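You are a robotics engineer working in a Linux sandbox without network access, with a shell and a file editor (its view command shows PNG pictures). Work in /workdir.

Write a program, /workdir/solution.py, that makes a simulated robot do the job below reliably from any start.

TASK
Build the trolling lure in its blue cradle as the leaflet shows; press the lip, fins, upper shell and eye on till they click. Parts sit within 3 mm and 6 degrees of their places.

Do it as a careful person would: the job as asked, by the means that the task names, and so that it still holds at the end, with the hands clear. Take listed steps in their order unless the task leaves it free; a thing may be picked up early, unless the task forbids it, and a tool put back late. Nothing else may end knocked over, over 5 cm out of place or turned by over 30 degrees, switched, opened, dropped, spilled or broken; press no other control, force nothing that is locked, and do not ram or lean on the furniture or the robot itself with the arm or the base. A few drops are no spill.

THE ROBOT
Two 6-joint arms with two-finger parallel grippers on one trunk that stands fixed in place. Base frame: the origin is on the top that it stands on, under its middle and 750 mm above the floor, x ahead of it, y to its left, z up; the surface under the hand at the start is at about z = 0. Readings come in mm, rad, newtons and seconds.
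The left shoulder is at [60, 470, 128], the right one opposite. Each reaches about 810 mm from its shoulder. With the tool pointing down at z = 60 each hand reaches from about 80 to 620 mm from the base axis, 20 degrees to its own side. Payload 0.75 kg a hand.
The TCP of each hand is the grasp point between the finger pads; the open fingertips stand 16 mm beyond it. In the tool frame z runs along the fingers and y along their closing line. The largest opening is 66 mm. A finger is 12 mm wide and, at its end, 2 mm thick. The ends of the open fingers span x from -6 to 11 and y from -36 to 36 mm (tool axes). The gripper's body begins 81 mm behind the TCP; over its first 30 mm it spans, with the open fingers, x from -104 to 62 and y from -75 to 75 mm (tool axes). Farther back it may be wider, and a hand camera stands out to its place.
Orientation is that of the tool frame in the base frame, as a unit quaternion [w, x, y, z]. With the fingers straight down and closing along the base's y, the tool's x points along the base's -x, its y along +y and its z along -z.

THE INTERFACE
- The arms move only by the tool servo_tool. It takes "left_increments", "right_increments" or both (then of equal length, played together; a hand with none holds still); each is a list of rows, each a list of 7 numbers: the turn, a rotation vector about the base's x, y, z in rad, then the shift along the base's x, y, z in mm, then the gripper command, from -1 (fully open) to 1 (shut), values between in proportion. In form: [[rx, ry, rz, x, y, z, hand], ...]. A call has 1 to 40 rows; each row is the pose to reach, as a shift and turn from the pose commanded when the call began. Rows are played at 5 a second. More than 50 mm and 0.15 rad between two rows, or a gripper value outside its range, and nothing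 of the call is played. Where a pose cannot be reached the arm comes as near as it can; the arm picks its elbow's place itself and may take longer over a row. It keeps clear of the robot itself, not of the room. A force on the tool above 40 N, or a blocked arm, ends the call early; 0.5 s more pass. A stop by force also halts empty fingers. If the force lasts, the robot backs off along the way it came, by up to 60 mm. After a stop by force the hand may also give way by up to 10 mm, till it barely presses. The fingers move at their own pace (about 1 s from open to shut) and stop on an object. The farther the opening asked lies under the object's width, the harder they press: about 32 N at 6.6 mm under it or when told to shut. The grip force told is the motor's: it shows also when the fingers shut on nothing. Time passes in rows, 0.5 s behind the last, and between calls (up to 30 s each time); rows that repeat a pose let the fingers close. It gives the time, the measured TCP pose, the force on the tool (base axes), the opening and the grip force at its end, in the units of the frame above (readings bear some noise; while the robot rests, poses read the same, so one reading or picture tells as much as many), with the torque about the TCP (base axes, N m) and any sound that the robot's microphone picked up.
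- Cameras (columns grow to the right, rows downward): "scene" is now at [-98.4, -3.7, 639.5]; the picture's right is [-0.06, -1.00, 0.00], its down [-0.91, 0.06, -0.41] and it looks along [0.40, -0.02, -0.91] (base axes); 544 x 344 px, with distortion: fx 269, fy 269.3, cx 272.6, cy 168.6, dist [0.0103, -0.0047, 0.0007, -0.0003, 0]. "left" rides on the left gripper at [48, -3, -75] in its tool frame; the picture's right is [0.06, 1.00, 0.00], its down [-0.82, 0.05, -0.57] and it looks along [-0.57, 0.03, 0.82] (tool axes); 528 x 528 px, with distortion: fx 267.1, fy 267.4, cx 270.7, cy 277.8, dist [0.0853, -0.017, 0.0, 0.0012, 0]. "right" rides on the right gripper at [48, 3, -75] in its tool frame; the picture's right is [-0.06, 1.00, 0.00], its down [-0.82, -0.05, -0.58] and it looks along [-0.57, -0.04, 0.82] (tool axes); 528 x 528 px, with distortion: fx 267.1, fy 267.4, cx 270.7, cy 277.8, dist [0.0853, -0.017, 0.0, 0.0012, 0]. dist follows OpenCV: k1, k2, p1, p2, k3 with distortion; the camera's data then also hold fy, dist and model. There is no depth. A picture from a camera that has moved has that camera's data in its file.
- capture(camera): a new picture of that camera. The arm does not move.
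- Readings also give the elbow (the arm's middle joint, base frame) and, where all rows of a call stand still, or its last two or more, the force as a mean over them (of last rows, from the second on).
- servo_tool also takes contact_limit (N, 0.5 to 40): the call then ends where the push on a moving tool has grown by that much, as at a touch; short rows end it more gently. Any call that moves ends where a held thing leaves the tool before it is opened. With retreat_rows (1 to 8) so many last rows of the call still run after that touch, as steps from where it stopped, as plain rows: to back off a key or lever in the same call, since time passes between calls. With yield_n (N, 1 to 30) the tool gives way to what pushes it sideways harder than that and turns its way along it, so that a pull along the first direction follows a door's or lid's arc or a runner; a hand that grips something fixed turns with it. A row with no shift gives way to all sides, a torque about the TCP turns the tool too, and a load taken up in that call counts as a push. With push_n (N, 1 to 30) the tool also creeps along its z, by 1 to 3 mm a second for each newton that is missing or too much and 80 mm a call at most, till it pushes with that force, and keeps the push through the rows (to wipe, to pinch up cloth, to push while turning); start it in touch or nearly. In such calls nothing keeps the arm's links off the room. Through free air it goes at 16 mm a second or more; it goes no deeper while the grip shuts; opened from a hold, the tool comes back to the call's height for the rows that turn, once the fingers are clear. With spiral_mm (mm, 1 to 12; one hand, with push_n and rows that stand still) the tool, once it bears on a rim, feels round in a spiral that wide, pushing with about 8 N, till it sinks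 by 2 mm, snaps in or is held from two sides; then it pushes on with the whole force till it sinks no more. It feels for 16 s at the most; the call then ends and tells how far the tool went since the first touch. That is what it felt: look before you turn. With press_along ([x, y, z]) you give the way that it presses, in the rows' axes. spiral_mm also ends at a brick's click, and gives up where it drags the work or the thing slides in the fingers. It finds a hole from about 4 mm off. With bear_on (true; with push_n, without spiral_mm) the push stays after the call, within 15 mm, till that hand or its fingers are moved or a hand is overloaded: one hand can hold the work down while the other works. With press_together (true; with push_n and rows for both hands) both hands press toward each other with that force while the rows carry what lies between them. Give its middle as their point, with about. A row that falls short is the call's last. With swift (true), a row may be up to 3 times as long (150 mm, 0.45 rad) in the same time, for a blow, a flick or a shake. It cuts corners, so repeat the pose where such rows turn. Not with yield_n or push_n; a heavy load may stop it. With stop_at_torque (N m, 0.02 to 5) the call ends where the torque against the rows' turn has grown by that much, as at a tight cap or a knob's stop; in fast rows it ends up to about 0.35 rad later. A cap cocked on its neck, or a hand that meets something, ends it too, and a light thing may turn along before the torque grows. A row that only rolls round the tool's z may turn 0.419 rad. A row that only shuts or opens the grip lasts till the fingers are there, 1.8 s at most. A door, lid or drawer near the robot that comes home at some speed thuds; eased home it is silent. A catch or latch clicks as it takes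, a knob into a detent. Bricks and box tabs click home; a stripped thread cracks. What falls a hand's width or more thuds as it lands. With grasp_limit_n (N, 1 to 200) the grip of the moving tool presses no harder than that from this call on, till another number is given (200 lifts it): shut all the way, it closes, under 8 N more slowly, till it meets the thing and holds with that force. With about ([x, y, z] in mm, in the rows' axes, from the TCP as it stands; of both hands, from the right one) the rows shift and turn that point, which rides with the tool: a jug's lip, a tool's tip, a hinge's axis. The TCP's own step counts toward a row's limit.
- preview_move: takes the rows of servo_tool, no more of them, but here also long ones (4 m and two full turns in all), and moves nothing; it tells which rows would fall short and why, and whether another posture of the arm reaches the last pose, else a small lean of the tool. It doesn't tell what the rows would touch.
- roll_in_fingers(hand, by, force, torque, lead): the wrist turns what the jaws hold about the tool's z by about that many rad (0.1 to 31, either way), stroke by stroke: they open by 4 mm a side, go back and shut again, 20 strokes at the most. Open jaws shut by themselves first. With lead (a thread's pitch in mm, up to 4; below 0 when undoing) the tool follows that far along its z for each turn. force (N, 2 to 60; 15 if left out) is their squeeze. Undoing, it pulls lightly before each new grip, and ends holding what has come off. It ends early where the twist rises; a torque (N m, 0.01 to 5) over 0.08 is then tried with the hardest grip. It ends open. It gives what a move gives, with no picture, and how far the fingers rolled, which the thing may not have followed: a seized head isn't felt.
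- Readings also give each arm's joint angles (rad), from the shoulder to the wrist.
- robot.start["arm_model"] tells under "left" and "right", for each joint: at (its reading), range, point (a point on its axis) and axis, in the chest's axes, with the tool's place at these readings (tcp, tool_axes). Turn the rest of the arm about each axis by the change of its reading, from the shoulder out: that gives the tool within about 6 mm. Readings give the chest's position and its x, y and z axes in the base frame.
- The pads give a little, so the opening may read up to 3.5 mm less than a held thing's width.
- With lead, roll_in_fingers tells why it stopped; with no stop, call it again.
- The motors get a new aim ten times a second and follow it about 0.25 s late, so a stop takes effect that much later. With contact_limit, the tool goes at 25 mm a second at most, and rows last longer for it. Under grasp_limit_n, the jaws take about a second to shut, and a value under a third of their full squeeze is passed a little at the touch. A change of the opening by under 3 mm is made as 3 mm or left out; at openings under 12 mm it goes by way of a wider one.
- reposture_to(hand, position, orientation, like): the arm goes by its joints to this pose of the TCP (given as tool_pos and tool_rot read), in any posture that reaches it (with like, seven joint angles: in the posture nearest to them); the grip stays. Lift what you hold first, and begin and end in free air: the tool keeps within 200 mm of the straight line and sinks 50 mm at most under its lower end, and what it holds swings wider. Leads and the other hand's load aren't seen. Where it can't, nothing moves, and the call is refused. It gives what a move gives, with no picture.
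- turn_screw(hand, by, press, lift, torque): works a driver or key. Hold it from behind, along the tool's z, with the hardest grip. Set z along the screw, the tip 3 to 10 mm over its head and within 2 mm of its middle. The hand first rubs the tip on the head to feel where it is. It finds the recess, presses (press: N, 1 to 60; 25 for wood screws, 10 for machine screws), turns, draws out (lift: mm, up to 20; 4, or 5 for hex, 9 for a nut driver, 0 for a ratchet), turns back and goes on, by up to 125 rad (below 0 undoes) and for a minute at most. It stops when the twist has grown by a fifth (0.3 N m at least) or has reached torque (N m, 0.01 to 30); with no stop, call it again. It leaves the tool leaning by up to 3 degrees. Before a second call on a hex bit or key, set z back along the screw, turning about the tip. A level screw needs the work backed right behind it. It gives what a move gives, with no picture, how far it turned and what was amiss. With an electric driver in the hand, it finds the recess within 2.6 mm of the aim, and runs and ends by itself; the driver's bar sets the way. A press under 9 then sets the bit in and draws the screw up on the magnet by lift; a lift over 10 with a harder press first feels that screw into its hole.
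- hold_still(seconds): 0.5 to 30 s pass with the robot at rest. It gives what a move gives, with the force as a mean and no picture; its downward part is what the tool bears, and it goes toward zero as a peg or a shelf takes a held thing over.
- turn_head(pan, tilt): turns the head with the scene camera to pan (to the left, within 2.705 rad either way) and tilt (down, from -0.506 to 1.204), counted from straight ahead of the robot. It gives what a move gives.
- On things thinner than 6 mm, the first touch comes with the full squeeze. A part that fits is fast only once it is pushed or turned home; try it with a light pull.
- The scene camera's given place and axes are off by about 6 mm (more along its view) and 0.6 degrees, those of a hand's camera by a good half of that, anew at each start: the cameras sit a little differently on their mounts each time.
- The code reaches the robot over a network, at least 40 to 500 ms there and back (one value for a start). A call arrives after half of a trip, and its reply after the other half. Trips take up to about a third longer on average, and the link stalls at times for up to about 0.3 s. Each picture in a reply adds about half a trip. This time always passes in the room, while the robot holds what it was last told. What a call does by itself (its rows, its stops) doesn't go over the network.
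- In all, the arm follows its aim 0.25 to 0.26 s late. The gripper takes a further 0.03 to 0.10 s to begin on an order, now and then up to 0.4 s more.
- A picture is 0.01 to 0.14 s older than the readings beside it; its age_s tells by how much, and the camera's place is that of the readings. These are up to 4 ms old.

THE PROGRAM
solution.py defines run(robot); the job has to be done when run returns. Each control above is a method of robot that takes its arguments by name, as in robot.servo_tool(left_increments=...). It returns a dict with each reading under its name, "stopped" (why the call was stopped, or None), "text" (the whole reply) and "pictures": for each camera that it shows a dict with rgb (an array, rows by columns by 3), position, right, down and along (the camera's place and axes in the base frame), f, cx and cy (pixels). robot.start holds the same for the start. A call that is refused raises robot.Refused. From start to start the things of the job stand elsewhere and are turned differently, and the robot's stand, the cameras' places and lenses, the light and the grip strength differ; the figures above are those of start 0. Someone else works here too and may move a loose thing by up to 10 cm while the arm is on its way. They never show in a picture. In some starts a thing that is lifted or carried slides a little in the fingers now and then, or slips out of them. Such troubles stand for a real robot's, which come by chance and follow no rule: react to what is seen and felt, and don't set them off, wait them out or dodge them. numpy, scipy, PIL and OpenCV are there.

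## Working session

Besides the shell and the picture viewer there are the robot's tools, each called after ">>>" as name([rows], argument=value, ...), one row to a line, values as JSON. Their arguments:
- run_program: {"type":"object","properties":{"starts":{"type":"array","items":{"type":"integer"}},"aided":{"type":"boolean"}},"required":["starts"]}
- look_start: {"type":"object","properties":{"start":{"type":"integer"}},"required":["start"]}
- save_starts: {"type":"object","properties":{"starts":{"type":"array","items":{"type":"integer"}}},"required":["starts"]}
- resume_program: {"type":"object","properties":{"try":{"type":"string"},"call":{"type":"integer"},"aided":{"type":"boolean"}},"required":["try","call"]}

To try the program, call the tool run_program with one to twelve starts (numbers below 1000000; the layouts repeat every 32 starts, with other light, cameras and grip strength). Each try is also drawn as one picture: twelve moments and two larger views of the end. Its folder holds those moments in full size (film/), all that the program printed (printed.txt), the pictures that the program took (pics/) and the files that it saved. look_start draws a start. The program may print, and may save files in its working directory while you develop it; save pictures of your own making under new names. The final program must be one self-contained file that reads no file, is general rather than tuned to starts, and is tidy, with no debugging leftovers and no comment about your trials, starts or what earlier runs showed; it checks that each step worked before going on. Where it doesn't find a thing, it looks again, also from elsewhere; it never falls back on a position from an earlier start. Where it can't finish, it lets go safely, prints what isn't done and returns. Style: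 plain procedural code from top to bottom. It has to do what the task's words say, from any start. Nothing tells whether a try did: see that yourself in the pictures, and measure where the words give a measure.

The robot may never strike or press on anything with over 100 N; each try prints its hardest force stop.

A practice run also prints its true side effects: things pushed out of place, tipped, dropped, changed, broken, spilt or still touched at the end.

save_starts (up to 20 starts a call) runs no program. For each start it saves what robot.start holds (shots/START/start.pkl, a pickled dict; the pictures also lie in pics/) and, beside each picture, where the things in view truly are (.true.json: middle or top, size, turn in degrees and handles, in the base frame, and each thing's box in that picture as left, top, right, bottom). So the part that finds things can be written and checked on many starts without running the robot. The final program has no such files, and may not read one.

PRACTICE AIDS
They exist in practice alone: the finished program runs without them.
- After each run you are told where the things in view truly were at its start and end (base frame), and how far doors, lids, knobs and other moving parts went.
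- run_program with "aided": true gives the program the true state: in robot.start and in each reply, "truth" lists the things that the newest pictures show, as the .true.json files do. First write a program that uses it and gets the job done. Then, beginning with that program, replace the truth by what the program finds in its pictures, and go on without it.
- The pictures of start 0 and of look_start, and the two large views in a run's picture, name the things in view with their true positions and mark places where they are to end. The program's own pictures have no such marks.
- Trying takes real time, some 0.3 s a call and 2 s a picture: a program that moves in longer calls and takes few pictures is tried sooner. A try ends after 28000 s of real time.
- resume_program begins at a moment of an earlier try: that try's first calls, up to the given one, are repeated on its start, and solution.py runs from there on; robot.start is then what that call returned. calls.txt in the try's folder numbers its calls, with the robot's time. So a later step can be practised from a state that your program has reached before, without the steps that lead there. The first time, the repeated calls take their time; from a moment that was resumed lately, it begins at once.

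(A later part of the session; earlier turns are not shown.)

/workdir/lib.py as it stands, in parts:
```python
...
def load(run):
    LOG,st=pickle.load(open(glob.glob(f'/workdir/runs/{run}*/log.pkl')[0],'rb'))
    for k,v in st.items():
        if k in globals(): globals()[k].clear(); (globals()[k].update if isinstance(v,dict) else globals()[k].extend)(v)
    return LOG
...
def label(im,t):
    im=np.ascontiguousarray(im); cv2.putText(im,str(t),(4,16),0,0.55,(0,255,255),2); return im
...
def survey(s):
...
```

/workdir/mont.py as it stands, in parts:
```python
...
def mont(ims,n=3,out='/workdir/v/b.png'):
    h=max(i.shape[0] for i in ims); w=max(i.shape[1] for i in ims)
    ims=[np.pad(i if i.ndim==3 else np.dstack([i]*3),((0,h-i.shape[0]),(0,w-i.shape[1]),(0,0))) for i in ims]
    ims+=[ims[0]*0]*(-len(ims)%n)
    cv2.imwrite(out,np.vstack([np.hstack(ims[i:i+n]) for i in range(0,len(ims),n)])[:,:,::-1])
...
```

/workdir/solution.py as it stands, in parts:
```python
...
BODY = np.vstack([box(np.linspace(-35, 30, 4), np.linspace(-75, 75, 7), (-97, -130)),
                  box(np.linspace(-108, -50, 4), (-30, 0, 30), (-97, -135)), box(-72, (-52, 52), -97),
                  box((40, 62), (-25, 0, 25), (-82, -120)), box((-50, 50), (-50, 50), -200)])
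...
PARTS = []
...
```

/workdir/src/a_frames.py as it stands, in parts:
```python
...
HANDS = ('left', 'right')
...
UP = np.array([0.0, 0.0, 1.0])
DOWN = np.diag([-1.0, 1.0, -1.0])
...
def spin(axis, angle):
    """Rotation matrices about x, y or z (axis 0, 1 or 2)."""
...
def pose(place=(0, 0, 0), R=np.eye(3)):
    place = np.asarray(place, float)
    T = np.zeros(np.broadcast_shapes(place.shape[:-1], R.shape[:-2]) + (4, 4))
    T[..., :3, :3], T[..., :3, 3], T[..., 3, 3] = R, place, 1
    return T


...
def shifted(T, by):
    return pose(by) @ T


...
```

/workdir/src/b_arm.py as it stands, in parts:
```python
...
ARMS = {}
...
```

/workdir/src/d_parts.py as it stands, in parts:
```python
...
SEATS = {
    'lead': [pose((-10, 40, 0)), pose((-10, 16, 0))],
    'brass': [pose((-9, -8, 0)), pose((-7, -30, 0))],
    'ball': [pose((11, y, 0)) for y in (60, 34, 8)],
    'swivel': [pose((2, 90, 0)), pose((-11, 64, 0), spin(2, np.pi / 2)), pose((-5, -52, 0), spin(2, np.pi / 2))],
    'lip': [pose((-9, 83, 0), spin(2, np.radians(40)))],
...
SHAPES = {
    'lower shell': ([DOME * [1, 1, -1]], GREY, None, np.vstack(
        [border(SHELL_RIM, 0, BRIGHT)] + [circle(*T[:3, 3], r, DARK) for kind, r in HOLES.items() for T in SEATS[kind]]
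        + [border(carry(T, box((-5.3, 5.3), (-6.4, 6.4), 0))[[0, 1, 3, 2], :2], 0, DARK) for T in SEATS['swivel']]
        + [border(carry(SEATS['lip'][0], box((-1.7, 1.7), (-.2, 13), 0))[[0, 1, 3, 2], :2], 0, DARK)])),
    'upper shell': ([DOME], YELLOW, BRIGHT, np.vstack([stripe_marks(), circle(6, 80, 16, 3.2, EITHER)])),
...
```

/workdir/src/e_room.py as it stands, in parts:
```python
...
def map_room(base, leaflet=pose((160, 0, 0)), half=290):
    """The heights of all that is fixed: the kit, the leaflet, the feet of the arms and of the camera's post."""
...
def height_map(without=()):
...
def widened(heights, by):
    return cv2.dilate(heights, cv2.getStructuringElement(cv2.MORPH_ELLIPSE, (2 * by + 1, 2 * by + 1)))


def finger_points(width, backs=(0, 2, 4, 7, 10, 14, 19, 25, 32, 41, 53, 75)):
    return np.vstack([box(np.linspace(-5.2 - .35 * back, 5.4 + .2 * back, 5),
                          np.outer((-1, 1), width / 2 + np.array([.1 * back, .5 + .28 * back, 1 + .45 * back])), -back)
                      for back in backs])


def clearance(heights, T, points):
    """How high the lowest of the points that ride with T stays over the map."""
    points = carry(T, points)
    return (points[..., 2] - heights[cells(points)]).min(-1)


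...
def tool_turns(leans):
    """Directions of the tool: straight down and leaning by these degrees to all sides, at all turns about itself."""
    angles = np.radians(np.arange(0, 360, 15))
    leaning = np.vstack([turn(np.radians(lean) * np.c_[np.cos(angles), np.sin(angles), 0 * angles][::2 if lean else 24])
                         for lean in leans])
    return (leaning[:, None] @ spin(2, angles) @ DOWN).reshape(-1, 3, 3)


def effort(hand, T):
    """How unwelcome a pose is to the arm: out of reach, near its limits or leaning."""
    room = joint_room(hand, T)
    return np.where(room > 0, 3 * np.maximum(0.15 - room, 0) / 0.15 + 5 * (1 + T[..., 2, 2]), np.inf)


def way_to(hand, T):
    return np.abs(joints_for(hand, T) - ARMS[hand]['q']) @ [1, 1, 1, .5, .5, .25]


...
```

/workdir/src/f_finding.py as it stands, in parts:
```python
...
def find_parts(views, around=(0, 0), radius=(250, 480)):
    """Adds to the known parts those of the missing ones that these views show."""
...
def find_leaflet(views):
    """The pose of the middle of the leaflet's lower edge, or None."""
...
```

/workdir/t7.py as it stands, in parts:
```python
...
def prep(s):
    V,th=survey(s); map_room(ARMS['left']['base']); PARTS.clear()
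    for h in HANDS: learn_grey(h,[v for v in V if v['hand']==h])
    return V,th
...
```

```bash
cd /workdir; cat build.py harness.py exp.py lib.py t7.py t14.py
```

```text
import glob,sys
def source(): return ''.join(open(f).read() for f in sorted(glob.glob('/workdir/src/*.py')))
if __name__=='__main__':
    if len(sys.argv)>1:   # dev: python3 build.py exp.py
        open('/workdir/solution.py','w').write(source()+'\n\n'+open('/workdir/harness.py').read()+'\n\n'+open(sys.argv[1]).read())
    else: open('/workdir/solution.py','w').write(source())
    compile(open('/workdir/solution.py').read(),'solution.py','exec')
import pickle, time, glob, os
np.set_printoptions(precision=2, suppress=True, linewidth=190)
LOG = {'calls': [], 'views': [], 'truth': None, 'n': 0, 't': 0, 'marks': []}
class Rec:
    def __init__(s, r):
        s.r = r; s.start = r.start; s.Refused = r.Refused; LOG['truth'] = r.start.get('truth'); LOG['truth0'] = LOG['truth']
        LOG['all'] = {}
    def __getattr__(s, name):
        f = getattr(s.r, name)
        def call(**k):
            rep = f(**k); LOG['n'] += 1; LOG['t'] = rep.get('t', LOG['t']); LOG['last'] = rep
            if rep.get('truth'): LOG['truth'] = rep['truth']
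            LOG['calls'].append((LOG['n'], name, {a: (b if not a.endswith('increments') else (a[0], len(b), b[-1])) for a, b in k.items()},
                                 {a: b for a, b in rep.items() if a not in ('pictures', 'truth')}))
            if rep.get('stopped'): print('  [%d] stopped: %s' % (LOG['n'], rep['stopped']))
            return rep
        return call
_look = look
def look(robot, hand, *a, **k):
    v = _look(robot, hand, *a, **k)
    LOG['views'].append(dict({a: b for a, b in v.items() if not (isinstance(b, np.ndarray) and b.size > 1000)}, n=LOG['n'], truth=LOG['truth'], tag=LOG.get('tag'),
                             tools={h: tool(h) for h in HANDS}, widths={h: ARMS[h]['width'] for h in HANDS}, qs={h: ARMS[h]['q'] for h in HANDS},
                             jpg=cv2.imencode('.png', v['rgb'])[1]))
    return v
STATE = ('ARMS', 'PARTS', 'WORLD')
def save():
    LOG.pop('last', None)
    pickle.dump((LOG, {k: globals()[k] for k in STATE if k in globals()}), open('log.pkl', 'wb'))
def mark(name):
    pickle.dump(({k: globals()[k] for k in STATE if k in globals()}, LOG['n'], LOG.get('offset')), open('mark_%s.pkl' % name, 'wb'))
    print('MARK', name, 'call', LOG['n'], 't', round(LOG['t']))
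def restore(run, name):
    st, LOG['n'], LOG['offset'] = pickle.load(open('/workdir/runs/%s/mark_%s.pkl' % (run, name), 'rb'))
    for k, v in st.items(): globals()[k].clear(); (globals()[k].update if isinstance(v, dict) else globals()[k].extend)(v)
def truth(name=None):
    if LOG.get('offset') is None:
        LOG['offset'] = np.array([t for t in LOG['truth0'] if t['name'] == 'upper lure shell'][0]['centre']) - [100, -140, 30]
    return [dict(t, centre=np.array(t['centre']) - LOG['offset']) for t in LOG['truth'] if name is None or name in t['name']]
def down(x, y, z, yaw=0, pitch=0, roll=0):
    return pose((x, y, z), spin(2, np.radians(yaw)) @ spin(1, np.radians(pitch)) @ spin(0, np.radians(roll)) @ DOWN)
def run(robot):
    robot = Rec(robot); t0 = time.time()
    try: experiment(robot)
    finally:
        save(); print('calls', LOG['n'], 'pics', len(LOG['views']), 'sim t', round(LOG['t']), 'real', round(time.time() - t0), 'cpu', round(time.process_time()))
def rep(h,T,tag=''):
    d=gap(T,tool(h)); return '%s e=%s r=%.1f'%(tag,(tool(h)[:3,3]-T[:3,3]).round(1),np.degrees(np.linalg.norm(d[:3])))
def dpark(robot,h):
    sg=1 if h=='left' else -1
    move(robot,h,ARMS[h]['base']@down(270,sg*330,175,-sg*35))
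def dcal(robot,hands=HANDS):
    meet_arms(robot)
    M=find_mat(robot.start['pictures']['scene'])
    for h in HANDS: ARMS[h]['base']=inverse(M)
    for h in HANDS: dpark(robot,h)
    for h in hands:
        sg=1 if h=='left' else -1
        for i,(x,y,z,yaw,p,r) in enumerate([(-10,190,135,0,0,0),(-30,130,115,-70,0,0),(-40,220,95,60,0,0),(40,150,85,-130,0,0),(-60,200,80,0,20,0),(-40,10,90,-80,-30,0)]):
            T=down(x,sg*y-(20 if sg<0 else 0),z,sg*yaw,p,sg*r)
            if joint_room(h,T)<0: continue
            move(robot,h,T); v=look(robot,h)
        dpark(robot,h); sh=[measure_fingers(look(robot,h),h)]
        open_to(robot,h,20); slide(robot,h,(0,0,0),hold=2); sh.append(measure_fingers(look(robot,h),h)); open_to(robot,h,66)
        print(h,np.round(sh,2),(ARMS[h]['calibration']*([1e3]*12+[1]*3+[1e3]*3+[1]*6)).round(1)[15:],np.sqrt(np.diag(ARMS[h]['doubt']))[18:])
    mark('cal')
def vpose(P,yaw,pitch=0,d=118,roll=0,ang=10):
    return down(*P,yaw,pitch,roll)@pose((-44+d*np.sin(np.radians(ang)),0,91-d*np.cos(np.radians(ang))))
def txt(r,h):
    skip=('left_','right_','left j','right j','chest','head','t:','truth')
    return 'w%.1f g%.0f F%s | '%(r[h+'_gripper_width'],r[h+'_grasp_force'],np.round(r[h+'_ft_force']))+' '.join(l for l in r['text'].split('\n') if not l.startswith(skip))[:420]
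def step_to(robot,h,P,hold=2,**k):
    return slide(robot,h,shift_command(h,np.asarray(P)-tool(h)[:3,3]),hold=hold,**k)
def descend(robot,h,T,heights=(12,6,2.5,0)):
    for z in heights: r=step_to(robot,h,T[:3,3]+[0,0,z])
    return r
def grip(robot,h,force=200):
    ARMS[h]['grip']=1.0
    return slide(robot,h,(0,0,0),hold=3,grasp_limit_n=force)
def ps(T): return '%s r%s'%(T[:3,3].round(1),np.degrees(turn_vector(T[:3,:3])).round(1))
def tt(name): return ['%s y%d t%d'%(t['centre'].astype(int),t['yaw'],t['tilt']) for t in truth(name)]
def begin(robot):
    meet_arms(robot)
    M=find_mat(robot.start['pictures']['scene'])
    for h in HANDS: ARMS[h]['base']=inverse(M)
    map_room(inverse(M))
    for h in HANDS: park(robot,h)
    for h in HANDS:
        sg=1 if h=='left' else -1
        LOG['tag']='cal'
        for i,(x,y,z,yaw,p,r) in enumerate([(-10,190,135,0,0,0),(-30,130,115,-70,0,0),(-40,220,95,60,0,0),(40,150,85,-130,0,0),(-60,200,80,0,20,0)]):
            T=down(x,sg*y-(20 if sg<0 else 0),z,sg*yaw,p,sg*r)
            if joint_room(h,T)<0: continue
            travel(robot,h,T); v=look(robot,h)
        LOG['tag']='survey'
        for x,y in [(-100,30),(70,30),(70,130),(-100,130),(-100,230),(70,230),(70,330),(-100,330)]:
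            T=viewpoint(h,(x,sg*y,10),200)
            travel(robot,h,T); v=look(robot,h)
        LOG['tag']='fingers'
        park(robot,h); sh=[measure_fingers(look(robot,h),h)]
        open_to(robot,h,20); slide(robot,h,(0,0,0),hold=2); sh.append(measure_fingers(look(robot,h),h)); open_to(robot,h,66)
        print(h,np.round(sh,2),np.round([v['share'] for v in LOG['views'][-15:]],2))
    LOG['scene']=robot.capture(camera='scene')['pictures']['scene']
    LOG['tag']=None
    mark('cal')
def experiment(robot):
    begin(robot)
import glob,pickle,time,sys,os,json
for _f in sorted(glob.glob('/workdir/src/*.py')): exec(compile(open(_f).read(),_f,'exec'))
from mont import mont
np.set_printoptions(precision=2,suppress=True,linewidth=190)
def dots(view,P,s=1,im=None,c=(0,255,255),gamma=1):
    if im is None: im=cv2.resize((255*(view['rgb']/255.)**gamma).astype(np.uint8),None,fx=s,fy=s,interpolation=cv2.INTER_CUBIC)
    for u in project(view,np.asarray(P,float)):
        if (np.abs(u)<900).all(): cv2.circle(im,tuple(((u+.5)*s-.5).round().astype(int)),1 if s>1 else 0,c,-1)
    return im
def load(run):
    LOG,st=pickle.load(open(glob.glob(f'/workdir/runs/{run}*/log.pkl')[0],'rb'))
    for k,v in st.items():
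        if k in globals(): globals()[k].clear(); (globals()[k].update if isinstance(v,dict) else globals()[k].extend)(v)
    return LOG
def view_of(d):
    rgb=cv2.imdecode(d['jpg'],1); v=dict(d); v.update(rgb=rgb,free=np.ones(rgb.shape[:2],np.uint8),smooth=cv2.GaussianBlur(rgb.astype(np.uint16)*64,(0,0),0.7))
    mask_fingers(v,d['widths'][d['hand']]); return v
def label(im,t):
    im=np.ascontiguousarray(im); cv2.putText(im,str(t),(4,16),0,0.55,(0,255,255),2); return im
def down(x, y, z, yaw=0, pitch=0, roll=0):
    return pose((x, y, z), spin(2, np.radians(yaw)) @ spin(1, np.radians(pitch)) @ spin(0, np.radians(roll)) @ DOWN)
def rect(v,T,a0,a1,b0,b1,s,grid=10,gamma=.6):
    """ortho onto plane z=0 of frame T; a=T.x to the right, b=T.y up"""
    a=np.arange(a0,a1,1/s); b=np.arange(b1,b0,-1/s); A,B=np.meshgrid(a,b); P=carry(T,np.stack([A,B,0*A],-1).reshape(-1,3))
    uv=project(v,P).reshape(*A.shape,2).astype(np.float32); im=cv2.remap((255*(v['rgb']/255.)**gamma).astype(np.uint8),uv,None,cv2.INTER_CUBIC)
    if grid: gridon(im,a0,a1,b0,b1,s,grid)
    return im
def gridon(im,a0,a1,b0,b1,s,grid):
    for x in np.arange(np.ceil(a0/grid)*grid,a1,grid):
        cv2.putText(im,str(int(x)),(int((x-a0)*s)-8,10),0,.38,(0,255,255),1)
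        for y in np.arange(np.ceil(b0/grid)*grid,b1,grid): cv2.circle(im,(int(round((x-a0)*s)),int(round((b1-y)*s))),1,(0,255,255),-1)
    for y in np.arange(np.ceil(b0/grid)*grid,b1,grid): cv2.putText(im,str(int(y)),(0,int((b1-y)*s)+4),0,.38,(0,255,255),1)
def crop(v,kind,T,r=None,size=300,gamma=.7,also=()):
    P=np.vstack(SHAPES[kind][0]); uv=project(v,carry(T,P)); c=(uv.max(0)+uv.min(0))/2; r=r or max((uv.max(0)-uv.min(0)).max()*.62,22); s=size/2/r
    im=cv2.warpAffine((255*(v['rgb']/255.)**gamma).astype(np.uint8),np.array([[s,0,size/2-s*c[0]],[0,s,size/2-s*c[1]]]),(size,size),flags=cv2.INTER_CUBIC)
    for k,TT,col in [(kind,T,(0,255,255))]+[(a,b,(255,0,255)) for a,b in also]:
        for u in silhouette(k,v,TT)[1]: cv2.circle(im,tuple(((u-c)*s+size/2).round().astype(int).clip(-999,999)),1,col,-1)
    return im
def ps(T): return '%s r%s'%(T[:3,3].round(1),np.degrees(turn_vector(T[:3,:3])).round(1))
KIND={'lower lure shell':'lower shell','upper lure shell':'upper shell','lead ballast weight':'lead','brass ballast weight':'brass','rattle ball':'ball','hook swivel':'swivel','diving lip':'lip','tail fin':'tail fin','back fin':'back fin','belly fin':'belly fin','lure eye':'eye'}
def survey(s):
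    L=load('01[67]_start%d'%s); off=np.array([t for t in L['truth0'] if t['name']=='upper lure shell'][0]['centre'])-[100,-140,30]
    th=[]
    for d in L['views'][::-1]:
        for t in d['truth']:
            c=np.array(t['centre'])-off
            if t['name'] in KIND and not any(k==KIND[t['name']] and (np.linalg.norm(c-p)<4 or k not in('lead','brass','ball','swivel')) for k,p,_ in th): th.append((KIND[t['name']],c,t))
    return [view_of(d) for d in L['views'] if d['tag']!='fingers'],th
from lib import *
def prep(s):
    V,th=survey(s); map_room(ARMS['left']['base']); PARTS.clear()
    for h in HANDS: learn_grey(h,[v for v in V if v['hand']==h])
    return V,th
if __name__=='__main__':
  _acc=accept; ALL=[]
  def accept(found,least): ALL.extend(found); _acc(found,least)
  for s in eval(sys.argv[1]):
    V,th=prep(s); t=time.time(); ALL.clear()
    Lf=find_leaflet(V)
    if Lf is not None: map_room(ARMS['left']['base'],Lf,216)
    find_parts(V); o=[]
    for p in PARTS:
        e=min([np.linalg.norm(middle(p['kind'],p['pose'])-c) for k,c,_ in th if k==p['kind']]+[99])
        if p['kind'] not in('swivel','lower shell','upper shell') or e>3: o.append('%s%d%s'%(p['kind'][:2],100*p['score'],'' if e<1.5 else '(%.0f)'%e if e<6 else '(BAD%s)'%middle(p['kind'],p['pose']).astype(int)))
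    bad=sorted([p for p in ALL if min(np.linalg.norm(middle(p['kind'],p['pose'])-c)-(RADII[k] if k==p['kind'] else 0) for k,c,_ in th)>0 and not any(p is q for q in PARTS) and all(apart(p,q) for q in PARTS)],key=lambda p:-p['score']/SURE[p['kind']])
    print(s,'%.0fs'%(time.time()-t),None if Lf is None else Lf[:2,3].astype(int),*o,missing() or '','| next',*['%s%d%s'%(p['kind'][:2],100*p['score'],middle(p['kind'],p['pose']).astype(int)) for p in bad[:1]])
from t7 import *
ims=[]
for s,k in ((32,'lip'),(37,'lip'),(45,'lip'),(33,'lead'),(47,'lead'),(47,'ball')):
    V,th=prep(s); find_parts(V)
    for kk,c,t in th:
        if kk==k and min([np.linalg.norm(middle(k,p['pose'])-c) for p in PARTS if p['kind']==k]+[99])>4:
            near=best_views(V,c); F=[settled(k,near,T) for T in tried_at(k,near,c)]+[settled(k,near,T) for T in HOMES[k] if np.linalg.norm(middle(k,T)-c)<9]
            if not F: print(s,k,'none'); continue
            p=max(F,key=lambda p:p['score']); print(s,k,c,t['yaw'],'score %.2f'%p['score'],'like %.2f'%likeness(k,near,p['pose']),middle(k,p['pose']))
            ims+=([crop(v,k,p['pose'],size=200,gamma=.6) for v in near]+[np.zeros((200,200,3),np.uint8)]*4)[:4]; break
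mont(ims,8)
```

View /workdir/start0/pics/000_scene.png

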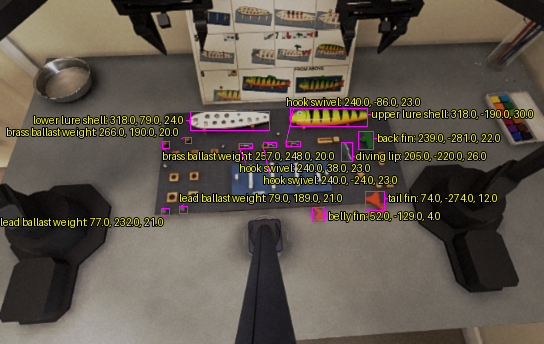

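```bash
cd /workdir; cat mont.py; ls runs | tail -30; ls runs/014_start4 runs/017_start35; python3 -c "
import json
d=json.load(open('shots/0/pics/000_scene.true.json')) if __import__('os').path.exists('shots/0/pics/000_scene.true.json') else None
print(type(d)); 
for t in (d if isinstance(d,list) else d.get('things',[]))[:40]: print(t)
" | cut -c1-260
```

```text
import sys,pickle,cv2,numpy as np
def caps(run):
    return [r for r in pickle.load(open(f'/workdir/runs/{run}/log.pkl','rb')) if r['kind']=='cap']
def mont(ims,n=3,out='/workdir/v/b.png'):
    h=max(i.shape[0] for i in ims); w=max(i.shape[1] for i in ims)
    ims=[np.pad(i if i.ndim==3 else np.dstack([i]*3),((0,h-i.shape[0]),(0,w-i.shape[1]),(0,0))) for i in ims]
    ims+=[ims[0]*0]*(-len(ims)%n)
    cv2.imwrite(out,np.vstack([np.hstack(ims[i:i+n]) for i in range(0,len(ims),n)])[:,:,::-1])
if __name__=='__main__':
    C=caps(sys.argv[1]); idx=eval(sys.argv[2]); rows=int(sys.argv[3]) if len(sys.argv)>3 else 528
    ims=[]
    for i in idx:
        im=C[i]['pictures'][C[i]['cam']]['rgb'][:rows].copy(); cv2.putText(im,str(i),(4,16),0,0.6,(0,255,255),2); ims.append(im)
    mont(ims,out=sys.argv[4] if len(sys.argv)>4 else '/workdir/v/b.png')
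005_start4
006_start4
007_start13
007_start4
008_start4
009_start4
010_start4
011_start4
012_start12
012_start4
013_start12
013_start13
014_start4
015_start4
016_start32
016_start33
016_start34
016_start39
016_start40
016_start45
017_start35
017_start36
017_start37
017_start38
017_start41
017_start42
017_start43
017_start44
017_start46
017_start47
runs/014_start4:
calls.txt
film
film.png
log.pkl
mark_cal.pkl
mark_lead.pkl
mark_shell.pkl
pics
printed.txt
solution.py

runs/017_start35:
calls.txt
film
film.png
log.pkl
mark_cal.pkl
pics
printed.txt
solution.py
<class 'dict'>
{'name': 'lower lure shell', 'centre': [318.0, 79.0, 24.0], 'size': [212.0, 54.0, 19.0], 'yaw': -90.0, 'tilt': 0, 'foot_top_z': [15.0, 34.0], 'box': [190, 111, 269, 130]}
{'name': 'lead ballast weight', 'centre': [79.0, 189.0, 21.0], 'size': [13.0, 13.0, 22.0], 'yaw': -161.0, 'tilt': 0, 'foot_top_z': [10.0, 32.0], 'box': [179, 206, 187, 213]}
{'name': 'lead ballast weight', 'centre': [77.0, 232.0, 21.0], 'size': [13.0, 13.0, 22.0], 'yaw': 12.0, 'tilt': 0, 'foot_top_z': [10.0, 32.0], 'box': [161, 208, 169, 215]}
{'name': 'brass ballast weight', 'centre': [266.0, 190.0, 20.0], 'size': [11.0, 11.0, 20.0], 'yaw': 122.0, 'tilt': 0, 'foot_top_z': [10.0, 30.0], 'box': [185, 137, 191, 143]}
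{'name': 'brass ballast weight', 'centre': [257.0, 248.0, 20.0], 'size': [11.0, 11.0, 20.0], 'yaw': -20.0, 'tilt': 0, 'foot_top_z': [10.0, 30.0], 'box': [162, 141, 169, 148]}
{'name': 'rattle ball', 'centre': [197.0, 245.0, 16.0], 'size': [12.0, 12.0, 12.0], 'yaw': 42.0, 'tilt': 0, 'foot_top_z': [10.0, 22.0]}
{'name': 'rattle ball', 'centre': [246.0, 99.0, 16.0], 'size': [12.0, 12.0, 12.0], 'yaw': -28.0, 'tilt': 0, 'foot_top_z': [10.0, 22.0]}
{'name': 'rattle ball', 'centre': [275.0, -48.0, 16.0], 'size': [12.0, 12.0, 12.0], 'yaw': -9.0, 'tilt': 0, 'foot_top_z': [10.0, 22.0]}
{'name': 'hook swivel', 'centre': [240.0, 38.0, 23.0], 'size': [36.0, 12.0, 10.0], 'yaw': -90.0, 'tilt': 0, 'foot_top_z': [18.0, 28.0], 'box': [239, 143, 252, 148]}
{'name': 'hook swivel', 'centre': [240.0, -24.0, 23.0], 'size': [36.0, 12.0, 10.0], 'yaw': -90.0, 'tilt': 0, 'foot_top_z': [18.0, 28.0], 'box': [263, 142, 276, 147]}
{'name': 'hook swivel', 'centre': [240.0, -86.0, 23.0], 'size': [36.0, 12.0, 10.0], 'yaw': -90.0, 'tilt': 0, 'foot_top_z': [18.0, 28.0], 'box': [286, 141, 300, 146]}
{'name': 'diving lip', 'centre': [205.0, -220.0, 26.0], 'size': [40.0, 34.0, 36.0], 'yaw': 158.0, 'tilt': 4, 'foot_top_z': [6.0, 46.0], 'box': [341, 142, 352, 161]}
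{'name': 'tail fin', 'centre': [74.0, -274.0, 12.0], 'size': [46.0, 48.0, 12.0], 'yaw': 28.0, 'tilt': 0, 'foot_top_z': [6.0, 18.0], 'box': [365, 191, 384, 210]}
{'name': 'back fin', 'centre': [239.0, -281.0, 22.0], 'size': [54.0, 38.0, 12.0], 'yaw': -172.0, 'tilt': 0, 'foot_top_z': [16.0, 28.0], 'box': [358, 131, 373, 149]}
{'name': 'belly fin', 'centre': [52.0, -129.0, 4.0], 'size': [29.0, 36.0, 12.0], 'yaw': 143.0, 'tilt': 171, 'foot_top_z': [-6.0, 14.0], 'box': [312, 207, 324, 221]}
{'name': 'upper lure shell', 'centre': [318.0, -190.0, 30.0], 'size': [212.0, 54.0, 19.0], 'yaw': -90.0, 'tilt': 0, 'foot_top_z': [20.0, 39.0], 'box': [290, 108, 367, 126]}
```

```bash
cd /workdir; ls -t v | head -20; cat > t15.py <<'E'
from lib import *
V,th=survey(36)
mont([label(v['rgb'].copy(),i) for i,v in enumerate(V) if i in (0,3,5,6,13,19)],3)
for k,c,t in th: print(k,c,t['yaw'],t['tilt'])
E
python3 t15.py
```

```text
b.png
o2.txt
o1.txt
c.png
a.png
lower shell [100. 129.  24.] -90.0 0
lead [ 82. 257.  21.] 109.0 0
lead [-80. 299.  21.] -150.0 0
brass [-21. 195.  20.] 141.0 0
brass [-137.  162.   20.] -64.0 0
ball [-15. 166.  16.] 151.0 0
ball [ 52. 148.  16.] -160.0 0
swivel [22. 88. 23.] -90.0 0
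swivel [22. 26. 23.] -90.0 0
swivel [ 22. -36.  23.] -90.0 0
lip [  28. -133.   31.] -130.0 0
tail fin [ -81. -259.   14.] -82.0 7
back fin [  19. -316.    9.] -174.0 32
belly fin [-152.  -97.    9.] -144.0 30
upper shell [ 100. -140.   30.] -90.0 0
eye [  90. -289.   17.] -43.0 0
ball [153. -59.   6.] -145.0 0
```

View /workdir/v/b.png

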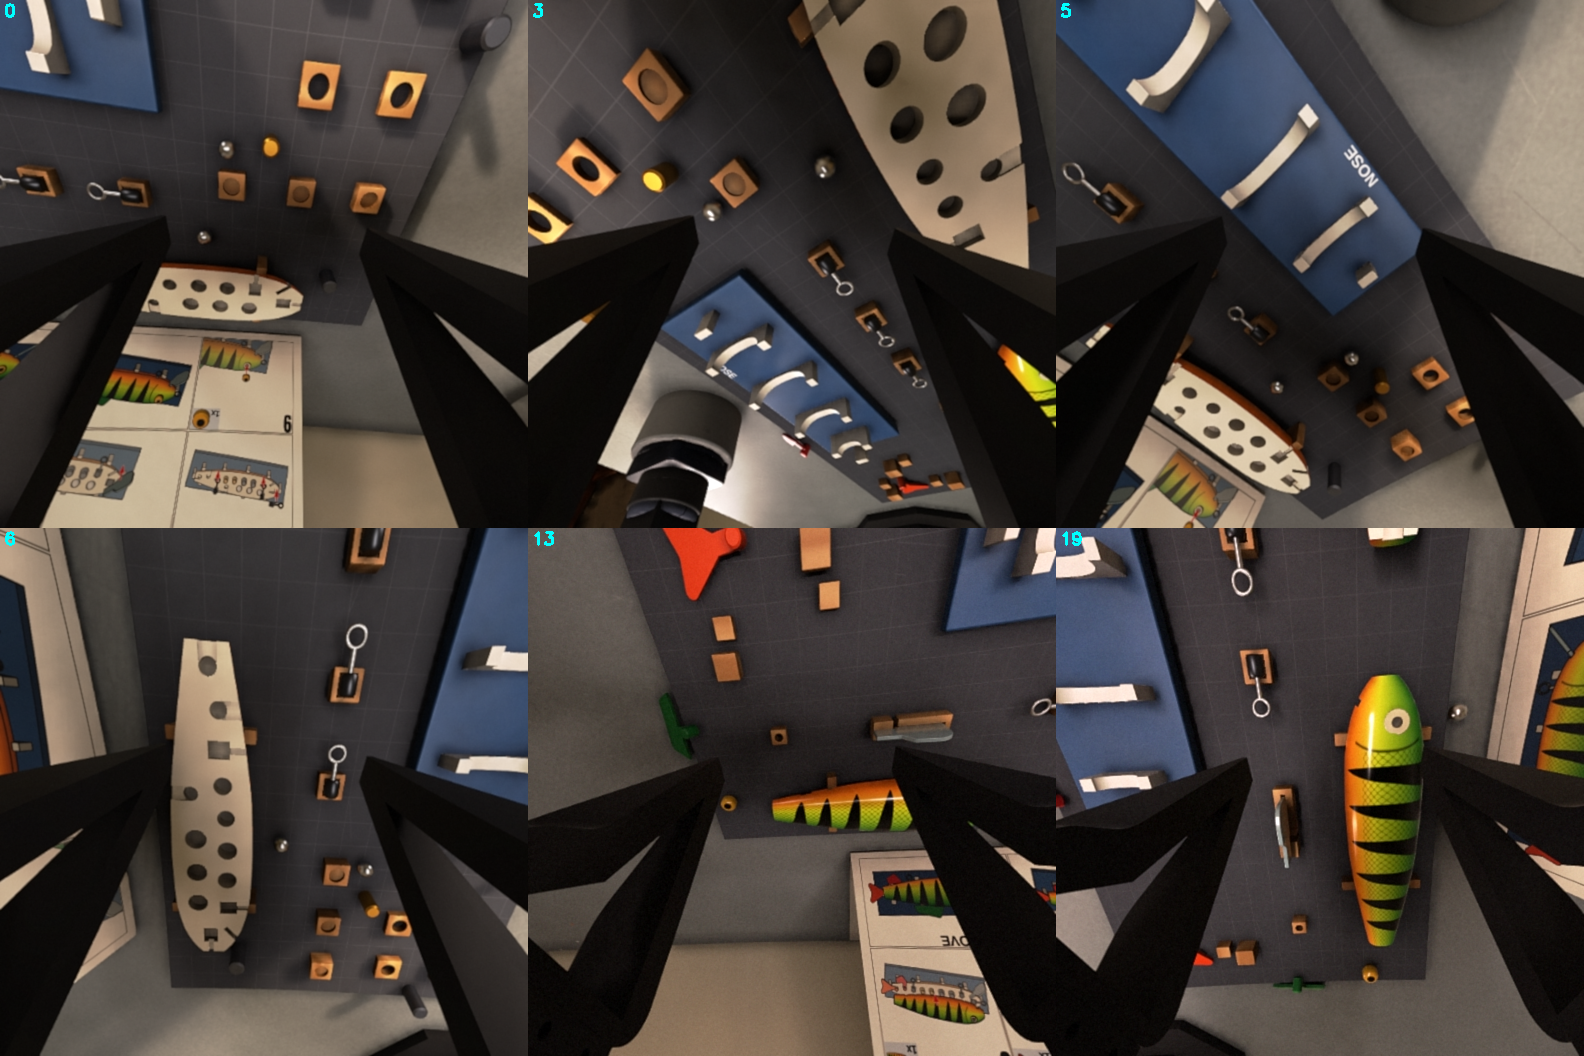

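```bash
cd /workdir; df -h . | tail -1; du -sh runs; ls runs/017_start35/pics | head -8; head -12 runs/017_start35/calls.txt | cut -c1-160; python3 - <<'E'
from lib import *
L=load('014_start4')
for n,name,k,r in L['calls']:
    if 'push_n' in k: print(n,{a:b for a,b in k.items() if not a.endswith('increments')},r['t'],r['text'][:900].replace('\n',' | ')); print()
print(L['calls'][-1][3].keys(), L['calls'][-2][3].keys())
E
```

```text
/dev/vda        252G  2.8G   79G   4% /
1.2G	runs
000_left.json
000_left.png
000_right.json
000_right.png
000_scene.json
000_scene.png
005_left.json
005_left.png
1 3.1 s servo_tool
2 6.1 s servo_tool
3 9.0 s servo_tool
4 9.1 s capture
5 12.7 s servo_tool
6 12.8 s capture
7 18.6 s servo_tool
8 18.6 s capture
9 25.9 s servo_tool
10 26.0 s capture
11 31.6 s servo_tool
12 31.6 s capture
dict_keys(['stopped', 'text', 'taken']) dict_keys(['stopped', 'text', 't', 'left_tool_pos', 'left_tool_rot', 'left_ft_force', 'left_wrist_torque', 'left_gripper_width', 'left_grasp_force', 'left_joint angles', 'left_elbow', 'right_tool_pos', 'right_tool_rot', 'right_ft_force', 'right_wrist_torque', 'right_gripper_width', 'right_grasp_force', 'right_joint angles', 'right_elbow', "left joints allow a turn about the tool's z of", 'chest position', 'chest axes', 'head pan, tilt'])
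```

```bash
cd /workdir; grep -n "push\|spiral\|Spiral\|felt" runs/01[45]_start4/printed.txt | cut -c1-520 | head -12; python3 - <<'E'
from lib import *
L=load('015_start4')
for n,name,k,r in L['calls']:
    if 'push_n' in k: print(n,{a:b for a,b in k.items() if not a.endswith('increments')},r['t'],[ (a,b) for a,b in r.items() if not a.startswith(('left_','right_','chest','head','text'))]); print()
E
```

```text
runs/015_start4/printed.txt:5:(0, 0) {'push_n': 6} [-0.3 -1.  11.7] r[ 0.  -0.  -0.4] 3.0 w11.5 g33 F[ 0. -2.  6.] | 
runs/015_start4/printed.txt:12:(2.0, 1.0) {'push_n': 6, 'spiral_mm': 4} [2.  2.2 0.4] r[-0.7 -0.6 -0.2] 18.9 w11.5 g33 F[1. 0. 2.] | the left tool went since the first touch: [-0.5, 2.4, -0.3]
runs/015_start4/printed.txt:20:(-1, -1.5) {'push_n': 10, 'spiral_mm': 3} [ 2.  -1.1  0.1] r[-0.8 -0.7 -0. ] 5.7 w11.5 g33 F[0. 1. 2.] | the left tool went since the first touch: [1.3, 0.6, -9.9] stopped in row 10 (left hand): it sank and bears again, or is held from two sides; the commanded pose is now the measured one
102 {'push_n': 6} 197.8 [('stopped', None), ('t', 197.8), ("left joints allow a turn about the tool's z of", [2.793, -3.142])]

109 {'push_n': 6, 'spiral_mm': 4} 227.1 [('stopped', None), ('t', 227.1), ("left joints allow a turn about the tool's z of", [2.793, -3.142]), ('the left tool went since the first touch', [-0.5, 2.4, -0.3])]

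116 {'push_n': 10, 'spiral_mm': 3} 243.6 [('stopped', 'stopped in row 10 (left hand): it sank and bears again, or is held from two sides; the commanded pose is now the measured one'), ('t', 243.6), ("left joints allow a turn about the tool's z of", [2.793, -3.142]), ('the left tool went since the first touch', [1.3, 0.6, -9.9]), ('stopped in row 10 (left hand)', 'it sank and bears again, or is held from two sides; the commanded pose is now the measured one')]
```

```bash
cd /workdir; cp -r src old/src_1430; cat > src/g_grasps.py <<'E'


# ---------------------------------------------------------------- choosing a grasp

def grasps(contact, yaws, depths):
    """Tool poses in a part's frame, and their prices. The fingers close level through a point, lean
    about their closing line and end so far past the point."""
    R = spin(2, np.radians(yaws))[:, None] @ spin(1, np.radians(np.arange(-50, 51, 10))) @ DOWN
    poses = np.vstack([pose(contact, R.reshape(-1, 3, 3)) @ pose((0, 0, depth)) for depth in depths])
    return poses, np.repeat(np.arange(len(depths)), len(poses) // len(depths))


ALL_ROUND, ALONG_X, ALONG_Y = np.arange(0, 360, 30), (90, 270), (0, 180)
GRASPS = {'lower shell': grasps((0, 6, 0), ALONG_X, (6,)), 'upper shell': grasps((0, 30, 5), ALONG_X, (3, 1.5)),
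          'lead': grasps((0, 0, 6.5), ALL_ROUND, (3.5, 1.5)), 'brass': grasps((0, 0, 6), ALL_ROUND, (3.5, 1.5)),
          'ball': grasps((0, 0, 0), ALL_ROUND, (2.5, 1)), 'swivel': grasps((0, 0, 0), ALONG_X, (2, 0.5)),
          'lip': grasps((0, 8, 4.5), ALONG_X, (3, 1.5)), 'eye': grasps((0, 0, 3), ALL_ROUND, (2, 0.5)),
          'belly fin': grasps((0, 0, 3.5), ALONG_Y, (2.5, 1)), 'back fin': grasps((0, 0, 3.5), ALONG_Y, (2.5, 1)),
          'tail fin': grasps((0, 0, 3.5), ALONG_X, (2.5, 1))}
WIDTHS = {'lower shell': 54, 'upper shell': 54, 'lead': 13, 'brass': 11, 'ball': 12, 'swivel': 10, 'lip': 3,
          'eye': 14, 'belly fin': 9, 'back fin': 9, 'tail fin': 9}
# The turns that leave a part looking the same.
OVER = np.array([np.eye(3), spin(1, np.pi)])
SAME = {kind: pose(R=turns) for kinds, turns in (
    (SHAPES, OVER[:1]), (('swivel', 'lip', 'tail fin'), OVER), (('lead', 'brass'), np.vstack([YAWS, YAWS @ FLIP])),
    (('eye',), YAWS), (('ball',), tool_turns((0, 30))[::2] @ DOWN)) for kind in kinds}
# How high over its seat a part meets the lure, and where the fingers let go of it.
ENTRY = {'lower shell': 14, 'upper shell': 11, 'lead': 11, 'brass': 10, 'ball': 6, 'swivel': 5, 'lip': 7, 'eye': 5,
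         'belly fin': 6, 'back fin': 6, 'tail fin': 6}
RELEASE = {'lower shell': 0.5, 'upper shell': 1, 'lead': 2, 'brass': 2, 'ball': 3.5, 'swivel': 3, 'lip': 1, 'eye': 1,
           'belly fin': 1, 'back fin': 1, 'tail fin': 1}
PLAY = 9      # how much wider than a part the fingers stand when they go round it


def strain(hand, T, width, heights):
    """How unwelcome poses are to the arm, and for what stands near the fingers."""
    cost = np.maximum(effort(hand, T), effort(hand, shifted(T, 25 * UP)))
    usable = np.isfinite(cost) & (T[..., 2, 2] < -0.55)
    fingers = np.vstack([finger_points(width - 2), finger_points(width + PLAY)])
    prices = np.where(clearance(widened(heights, 10), T[usable], BODY) > 6, 0, np.inf)
    for by, price in ((1, np.inf), (3, 2), (6, 0.7)):
        prices += np.where(clearance(widened(heights, by), T[usable], fingers) > 0.4, 0, price)
    cost[usable] += prices
    return np.where(usable, cost, np.inf)


def best_grasp(hand, part, goal):
    """The price of the best grasp that takes the part from where it is to the goal, and that grasp."""
    kind, heights = part['kind'], height_map([part])
    poses, prices = GRASPS[kind]
    prices = prices + strain(hand, shifted(goal, RELEASE[kind] * UP) @ poses, WIDTHS[kind], heights)
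    poses, prices = poses[np.isfinite(prices)], prices[np.isfinite(prices)]
    poses = SAME[kind][:, None] @ poses
    prices = prices + strain(hand, part['pose'] @ poses, WIDTHS[kind], heights)
    prices += 0.1 * way_to(hand, part['pose'] @ poses)
    return (prices.min(), poses.reshape(-1, 4, 4)[prices.argmin()]) if prices.size else (np.inf, None)
E
cat > t16.py <<'E'
from t7 import *
CR=pose((-72,1.6,44.8))
for s in range(32,48):
    V,th=prep(s); Lf=find_leaflet(V)
    if Lf is not None: map_room(ARMS['left']['base'],Lf,216)
    find_parts(V); pickle.dump((PARTS,Lf),open('v/parts%d.pkl'%s,'wb'))
E
time python3 t16.py
cat > t17.py <<'E'
from t7 import *
CR=pose((-72,1.6,44.8))
ORDER=['lower shell','lead','brass','ball','swivel','lip','belly fin','back fin','tail fin','upper shell','eye']
for s in eval(sys.argv[1]):
    load('01[67]_start%d'%s); P,Lf=pickle.load(open('v/parts%d.pkl'%s,'rb')); PARTS[:]=P
    map_room(ARMS['left']['base'],*([] if Lf is None else [Lf,216])); o=[]; t=time.time()
    for k in ORDER:
        for i,p in enumerate([p for p in PARTS if p['kind']==k]):
            goal=CR@SEATS.get(k,[pose()])[i]
            r=[best_grasp(h,p,goal)[0] for h in HANDS]
            o.append('%s:%s%.1f'%(k[:2],'LR'[int(np.argmin(r))],min(r)))
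            p['pose']=goal
    print(s,'%.0fs'%(time.time()-t),*o)
E
python3 t17.py "range(32,48)"
```

```text
32 7s lo:L0.2 le:L0.2 le:L0.2 br:L0.1 br:L0.1 ba:R0.2 ba:L0.2 ba:L0.2 sw:R1.4 sw:R2.0 sw:R2.1 be:Linf ba:R0.2 ta:R0.3 up:R0.2 ey:R0.3
33 6s lo:L0.2 le:L0.2 br:L0.1 br:L0.2 ba:L0.1 ba:Linf ba:L0.2 sw:L1.3 sw:L1.9 sw:L1.9 be:R0.3 ba:R0.4 ta:R0.2 up:R0.2 ey:R2.4
34 6s lo:L0.2 le:L0.2 le:L0.2 br:L0.2 br:L0.2 ba:L0.2 ba:L0.1 ba:L0.1 sw:L1.4 sw:L2.0 sw:L1.9 li:R1.9 be:R0.3 ba:R0.2 ta:R0.4 up:R0.2 ey:R0.1
35 6s lo:L0.2 le:L0.2 br:L0.2 br:L0.1 ba:L1.1 ba:L0.2 ba:L0.2 sw:L1.2 sw:R2.0 sw:Linf li:R2.1 be:R0.7 ba:R0.3 ta:R0.2 up:R0.2 ey:R1.2
36 7s lo:L0.2 le:L0.2 le:L0.1 br:L0.2 br:L0.2 ba:L0.9 ba:R4.2 ba:L0.2 sw:L1.4 sw:Linf sw:L2.0 li:R1.9 be:R4.1 ba:R0.7 ta:R0.3 up:R0.2 ey:R0.1
37 6s lo:L0.2 le:L0.2 le:L0.2 br:L0.2 br:L0.3 ba:L0.1 ba:L0.9 ba:Linf sw:L1.5 sw:Linf sw:L1.9 be:R0.3 ba:R0.3 ta:R0.5 up:R0.2 ey:L0.5
38 7s lo:L0.2 le:L0.2 le:L0.2 br:L0.1 br:R0.3 ba:Linf ba:L0.2 ba:R0.2 sw:R1.3 sw:Linf sw:R4.7 be:R0.3 ba:R1.5 ta:R0.6 up:R0.2 ey:R0.9
39 5s lo:L0.2 le:L0.1 le:L0.1 br:Linf br:L0.2 ba:L0.2 ba:L0.2 ba:L0.2 sw:L1.2 sw:Linf sw:L1.9 be:R0.5 ba:R0.2 ta:R0.4 up:R0.5 ey:R8.0
40 5s lo:L0.4 le:R0.3 le:L0.3 br:L0.8 br:Linf ba:L1.0 ba:L0.8 ba:R0.4 sw:Linf sw:R1.9 sw:Linf be:R0.2 ba:R0.2 ta:R0.1 up:R0.2 ey:R0.1
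41 6s lo:L0.2 le:L0.2 le:L0.2 br:L0.2 br:Linf ba:L1.1 ba:L0.9 ba:L0.1 sw:L1.3 sw:Linf sw:L2.0 li:L2.6 be:R0.3 ba:R0.2 ta:R1.0 up:R0.3 ey:R2.4
42 6s lo:L0.2 le:L0.2 le:L5.2 br:L0.1 br:L0.2 ba:L0.1 ba:L0.2 ba:Linf sw:L1.4 sw:Linf sw:L1.9 li:R2.1 be:R0.3 ba:R1.3 ta:R0.5 up:R0.2 ey:R0.3
43 5s lo:L0.5 le:L0.2 le:L0.4 br:L0.7 br:L0.6 ba:L1.2 ba:L2.8 sw:L1.3 sw:R1.9 sw:Linf li:R0.9 be:R0.2 ba:R0.2 ta:R0.9 up:R0.2 ey:R0.1
44 5s lo:L0.3 le:L4.1 le:L0.1 br:L0.2 br:L0.3 ba:R0.3 ba:L0.2 ba:L0.2 sw:R1.3 sw:Linf sw:Linf be:R0.7 ba:R0.1 ta:R0.2 up:R0.2 ey:R0.1
45 6s lo:L0.2 le:L0.1 le:L0.1 br:L0.1 br:L0.1 ba:L0.2 ba:L0.2 sw:L1.4 sw:Linf sw:L2.0 be:R0.3 ba:R0.2 ta:R0.2 up:R0.2 ey:R1.2
46 7s lo:L0.2 le:L0.1 le:L0.2 br:L0.1 br:L0.1 ba:L4.7 ba:L0.2 ba:L0.2 sw:L1.4 sw:Linf sw:L2.0 li:R1.9 be:R0.6 ba:R0.2 ta:R0.5 up:R0.2 ey:R1.1
47 6s lo:L0.2 le:L0.2 br:L0.2 br:L0.2 ba:L0.1 ba:L0.1 ba:L0.1 sw:L1.3 sw:L1.9 sw:L1.9 li:L1.2 be:R1.8 ba:R0.3 ta:R0.3 up:R0.2 ey:R2.3
real	2m22.856s
user	2m18.307s
sys	0m4.714s
```

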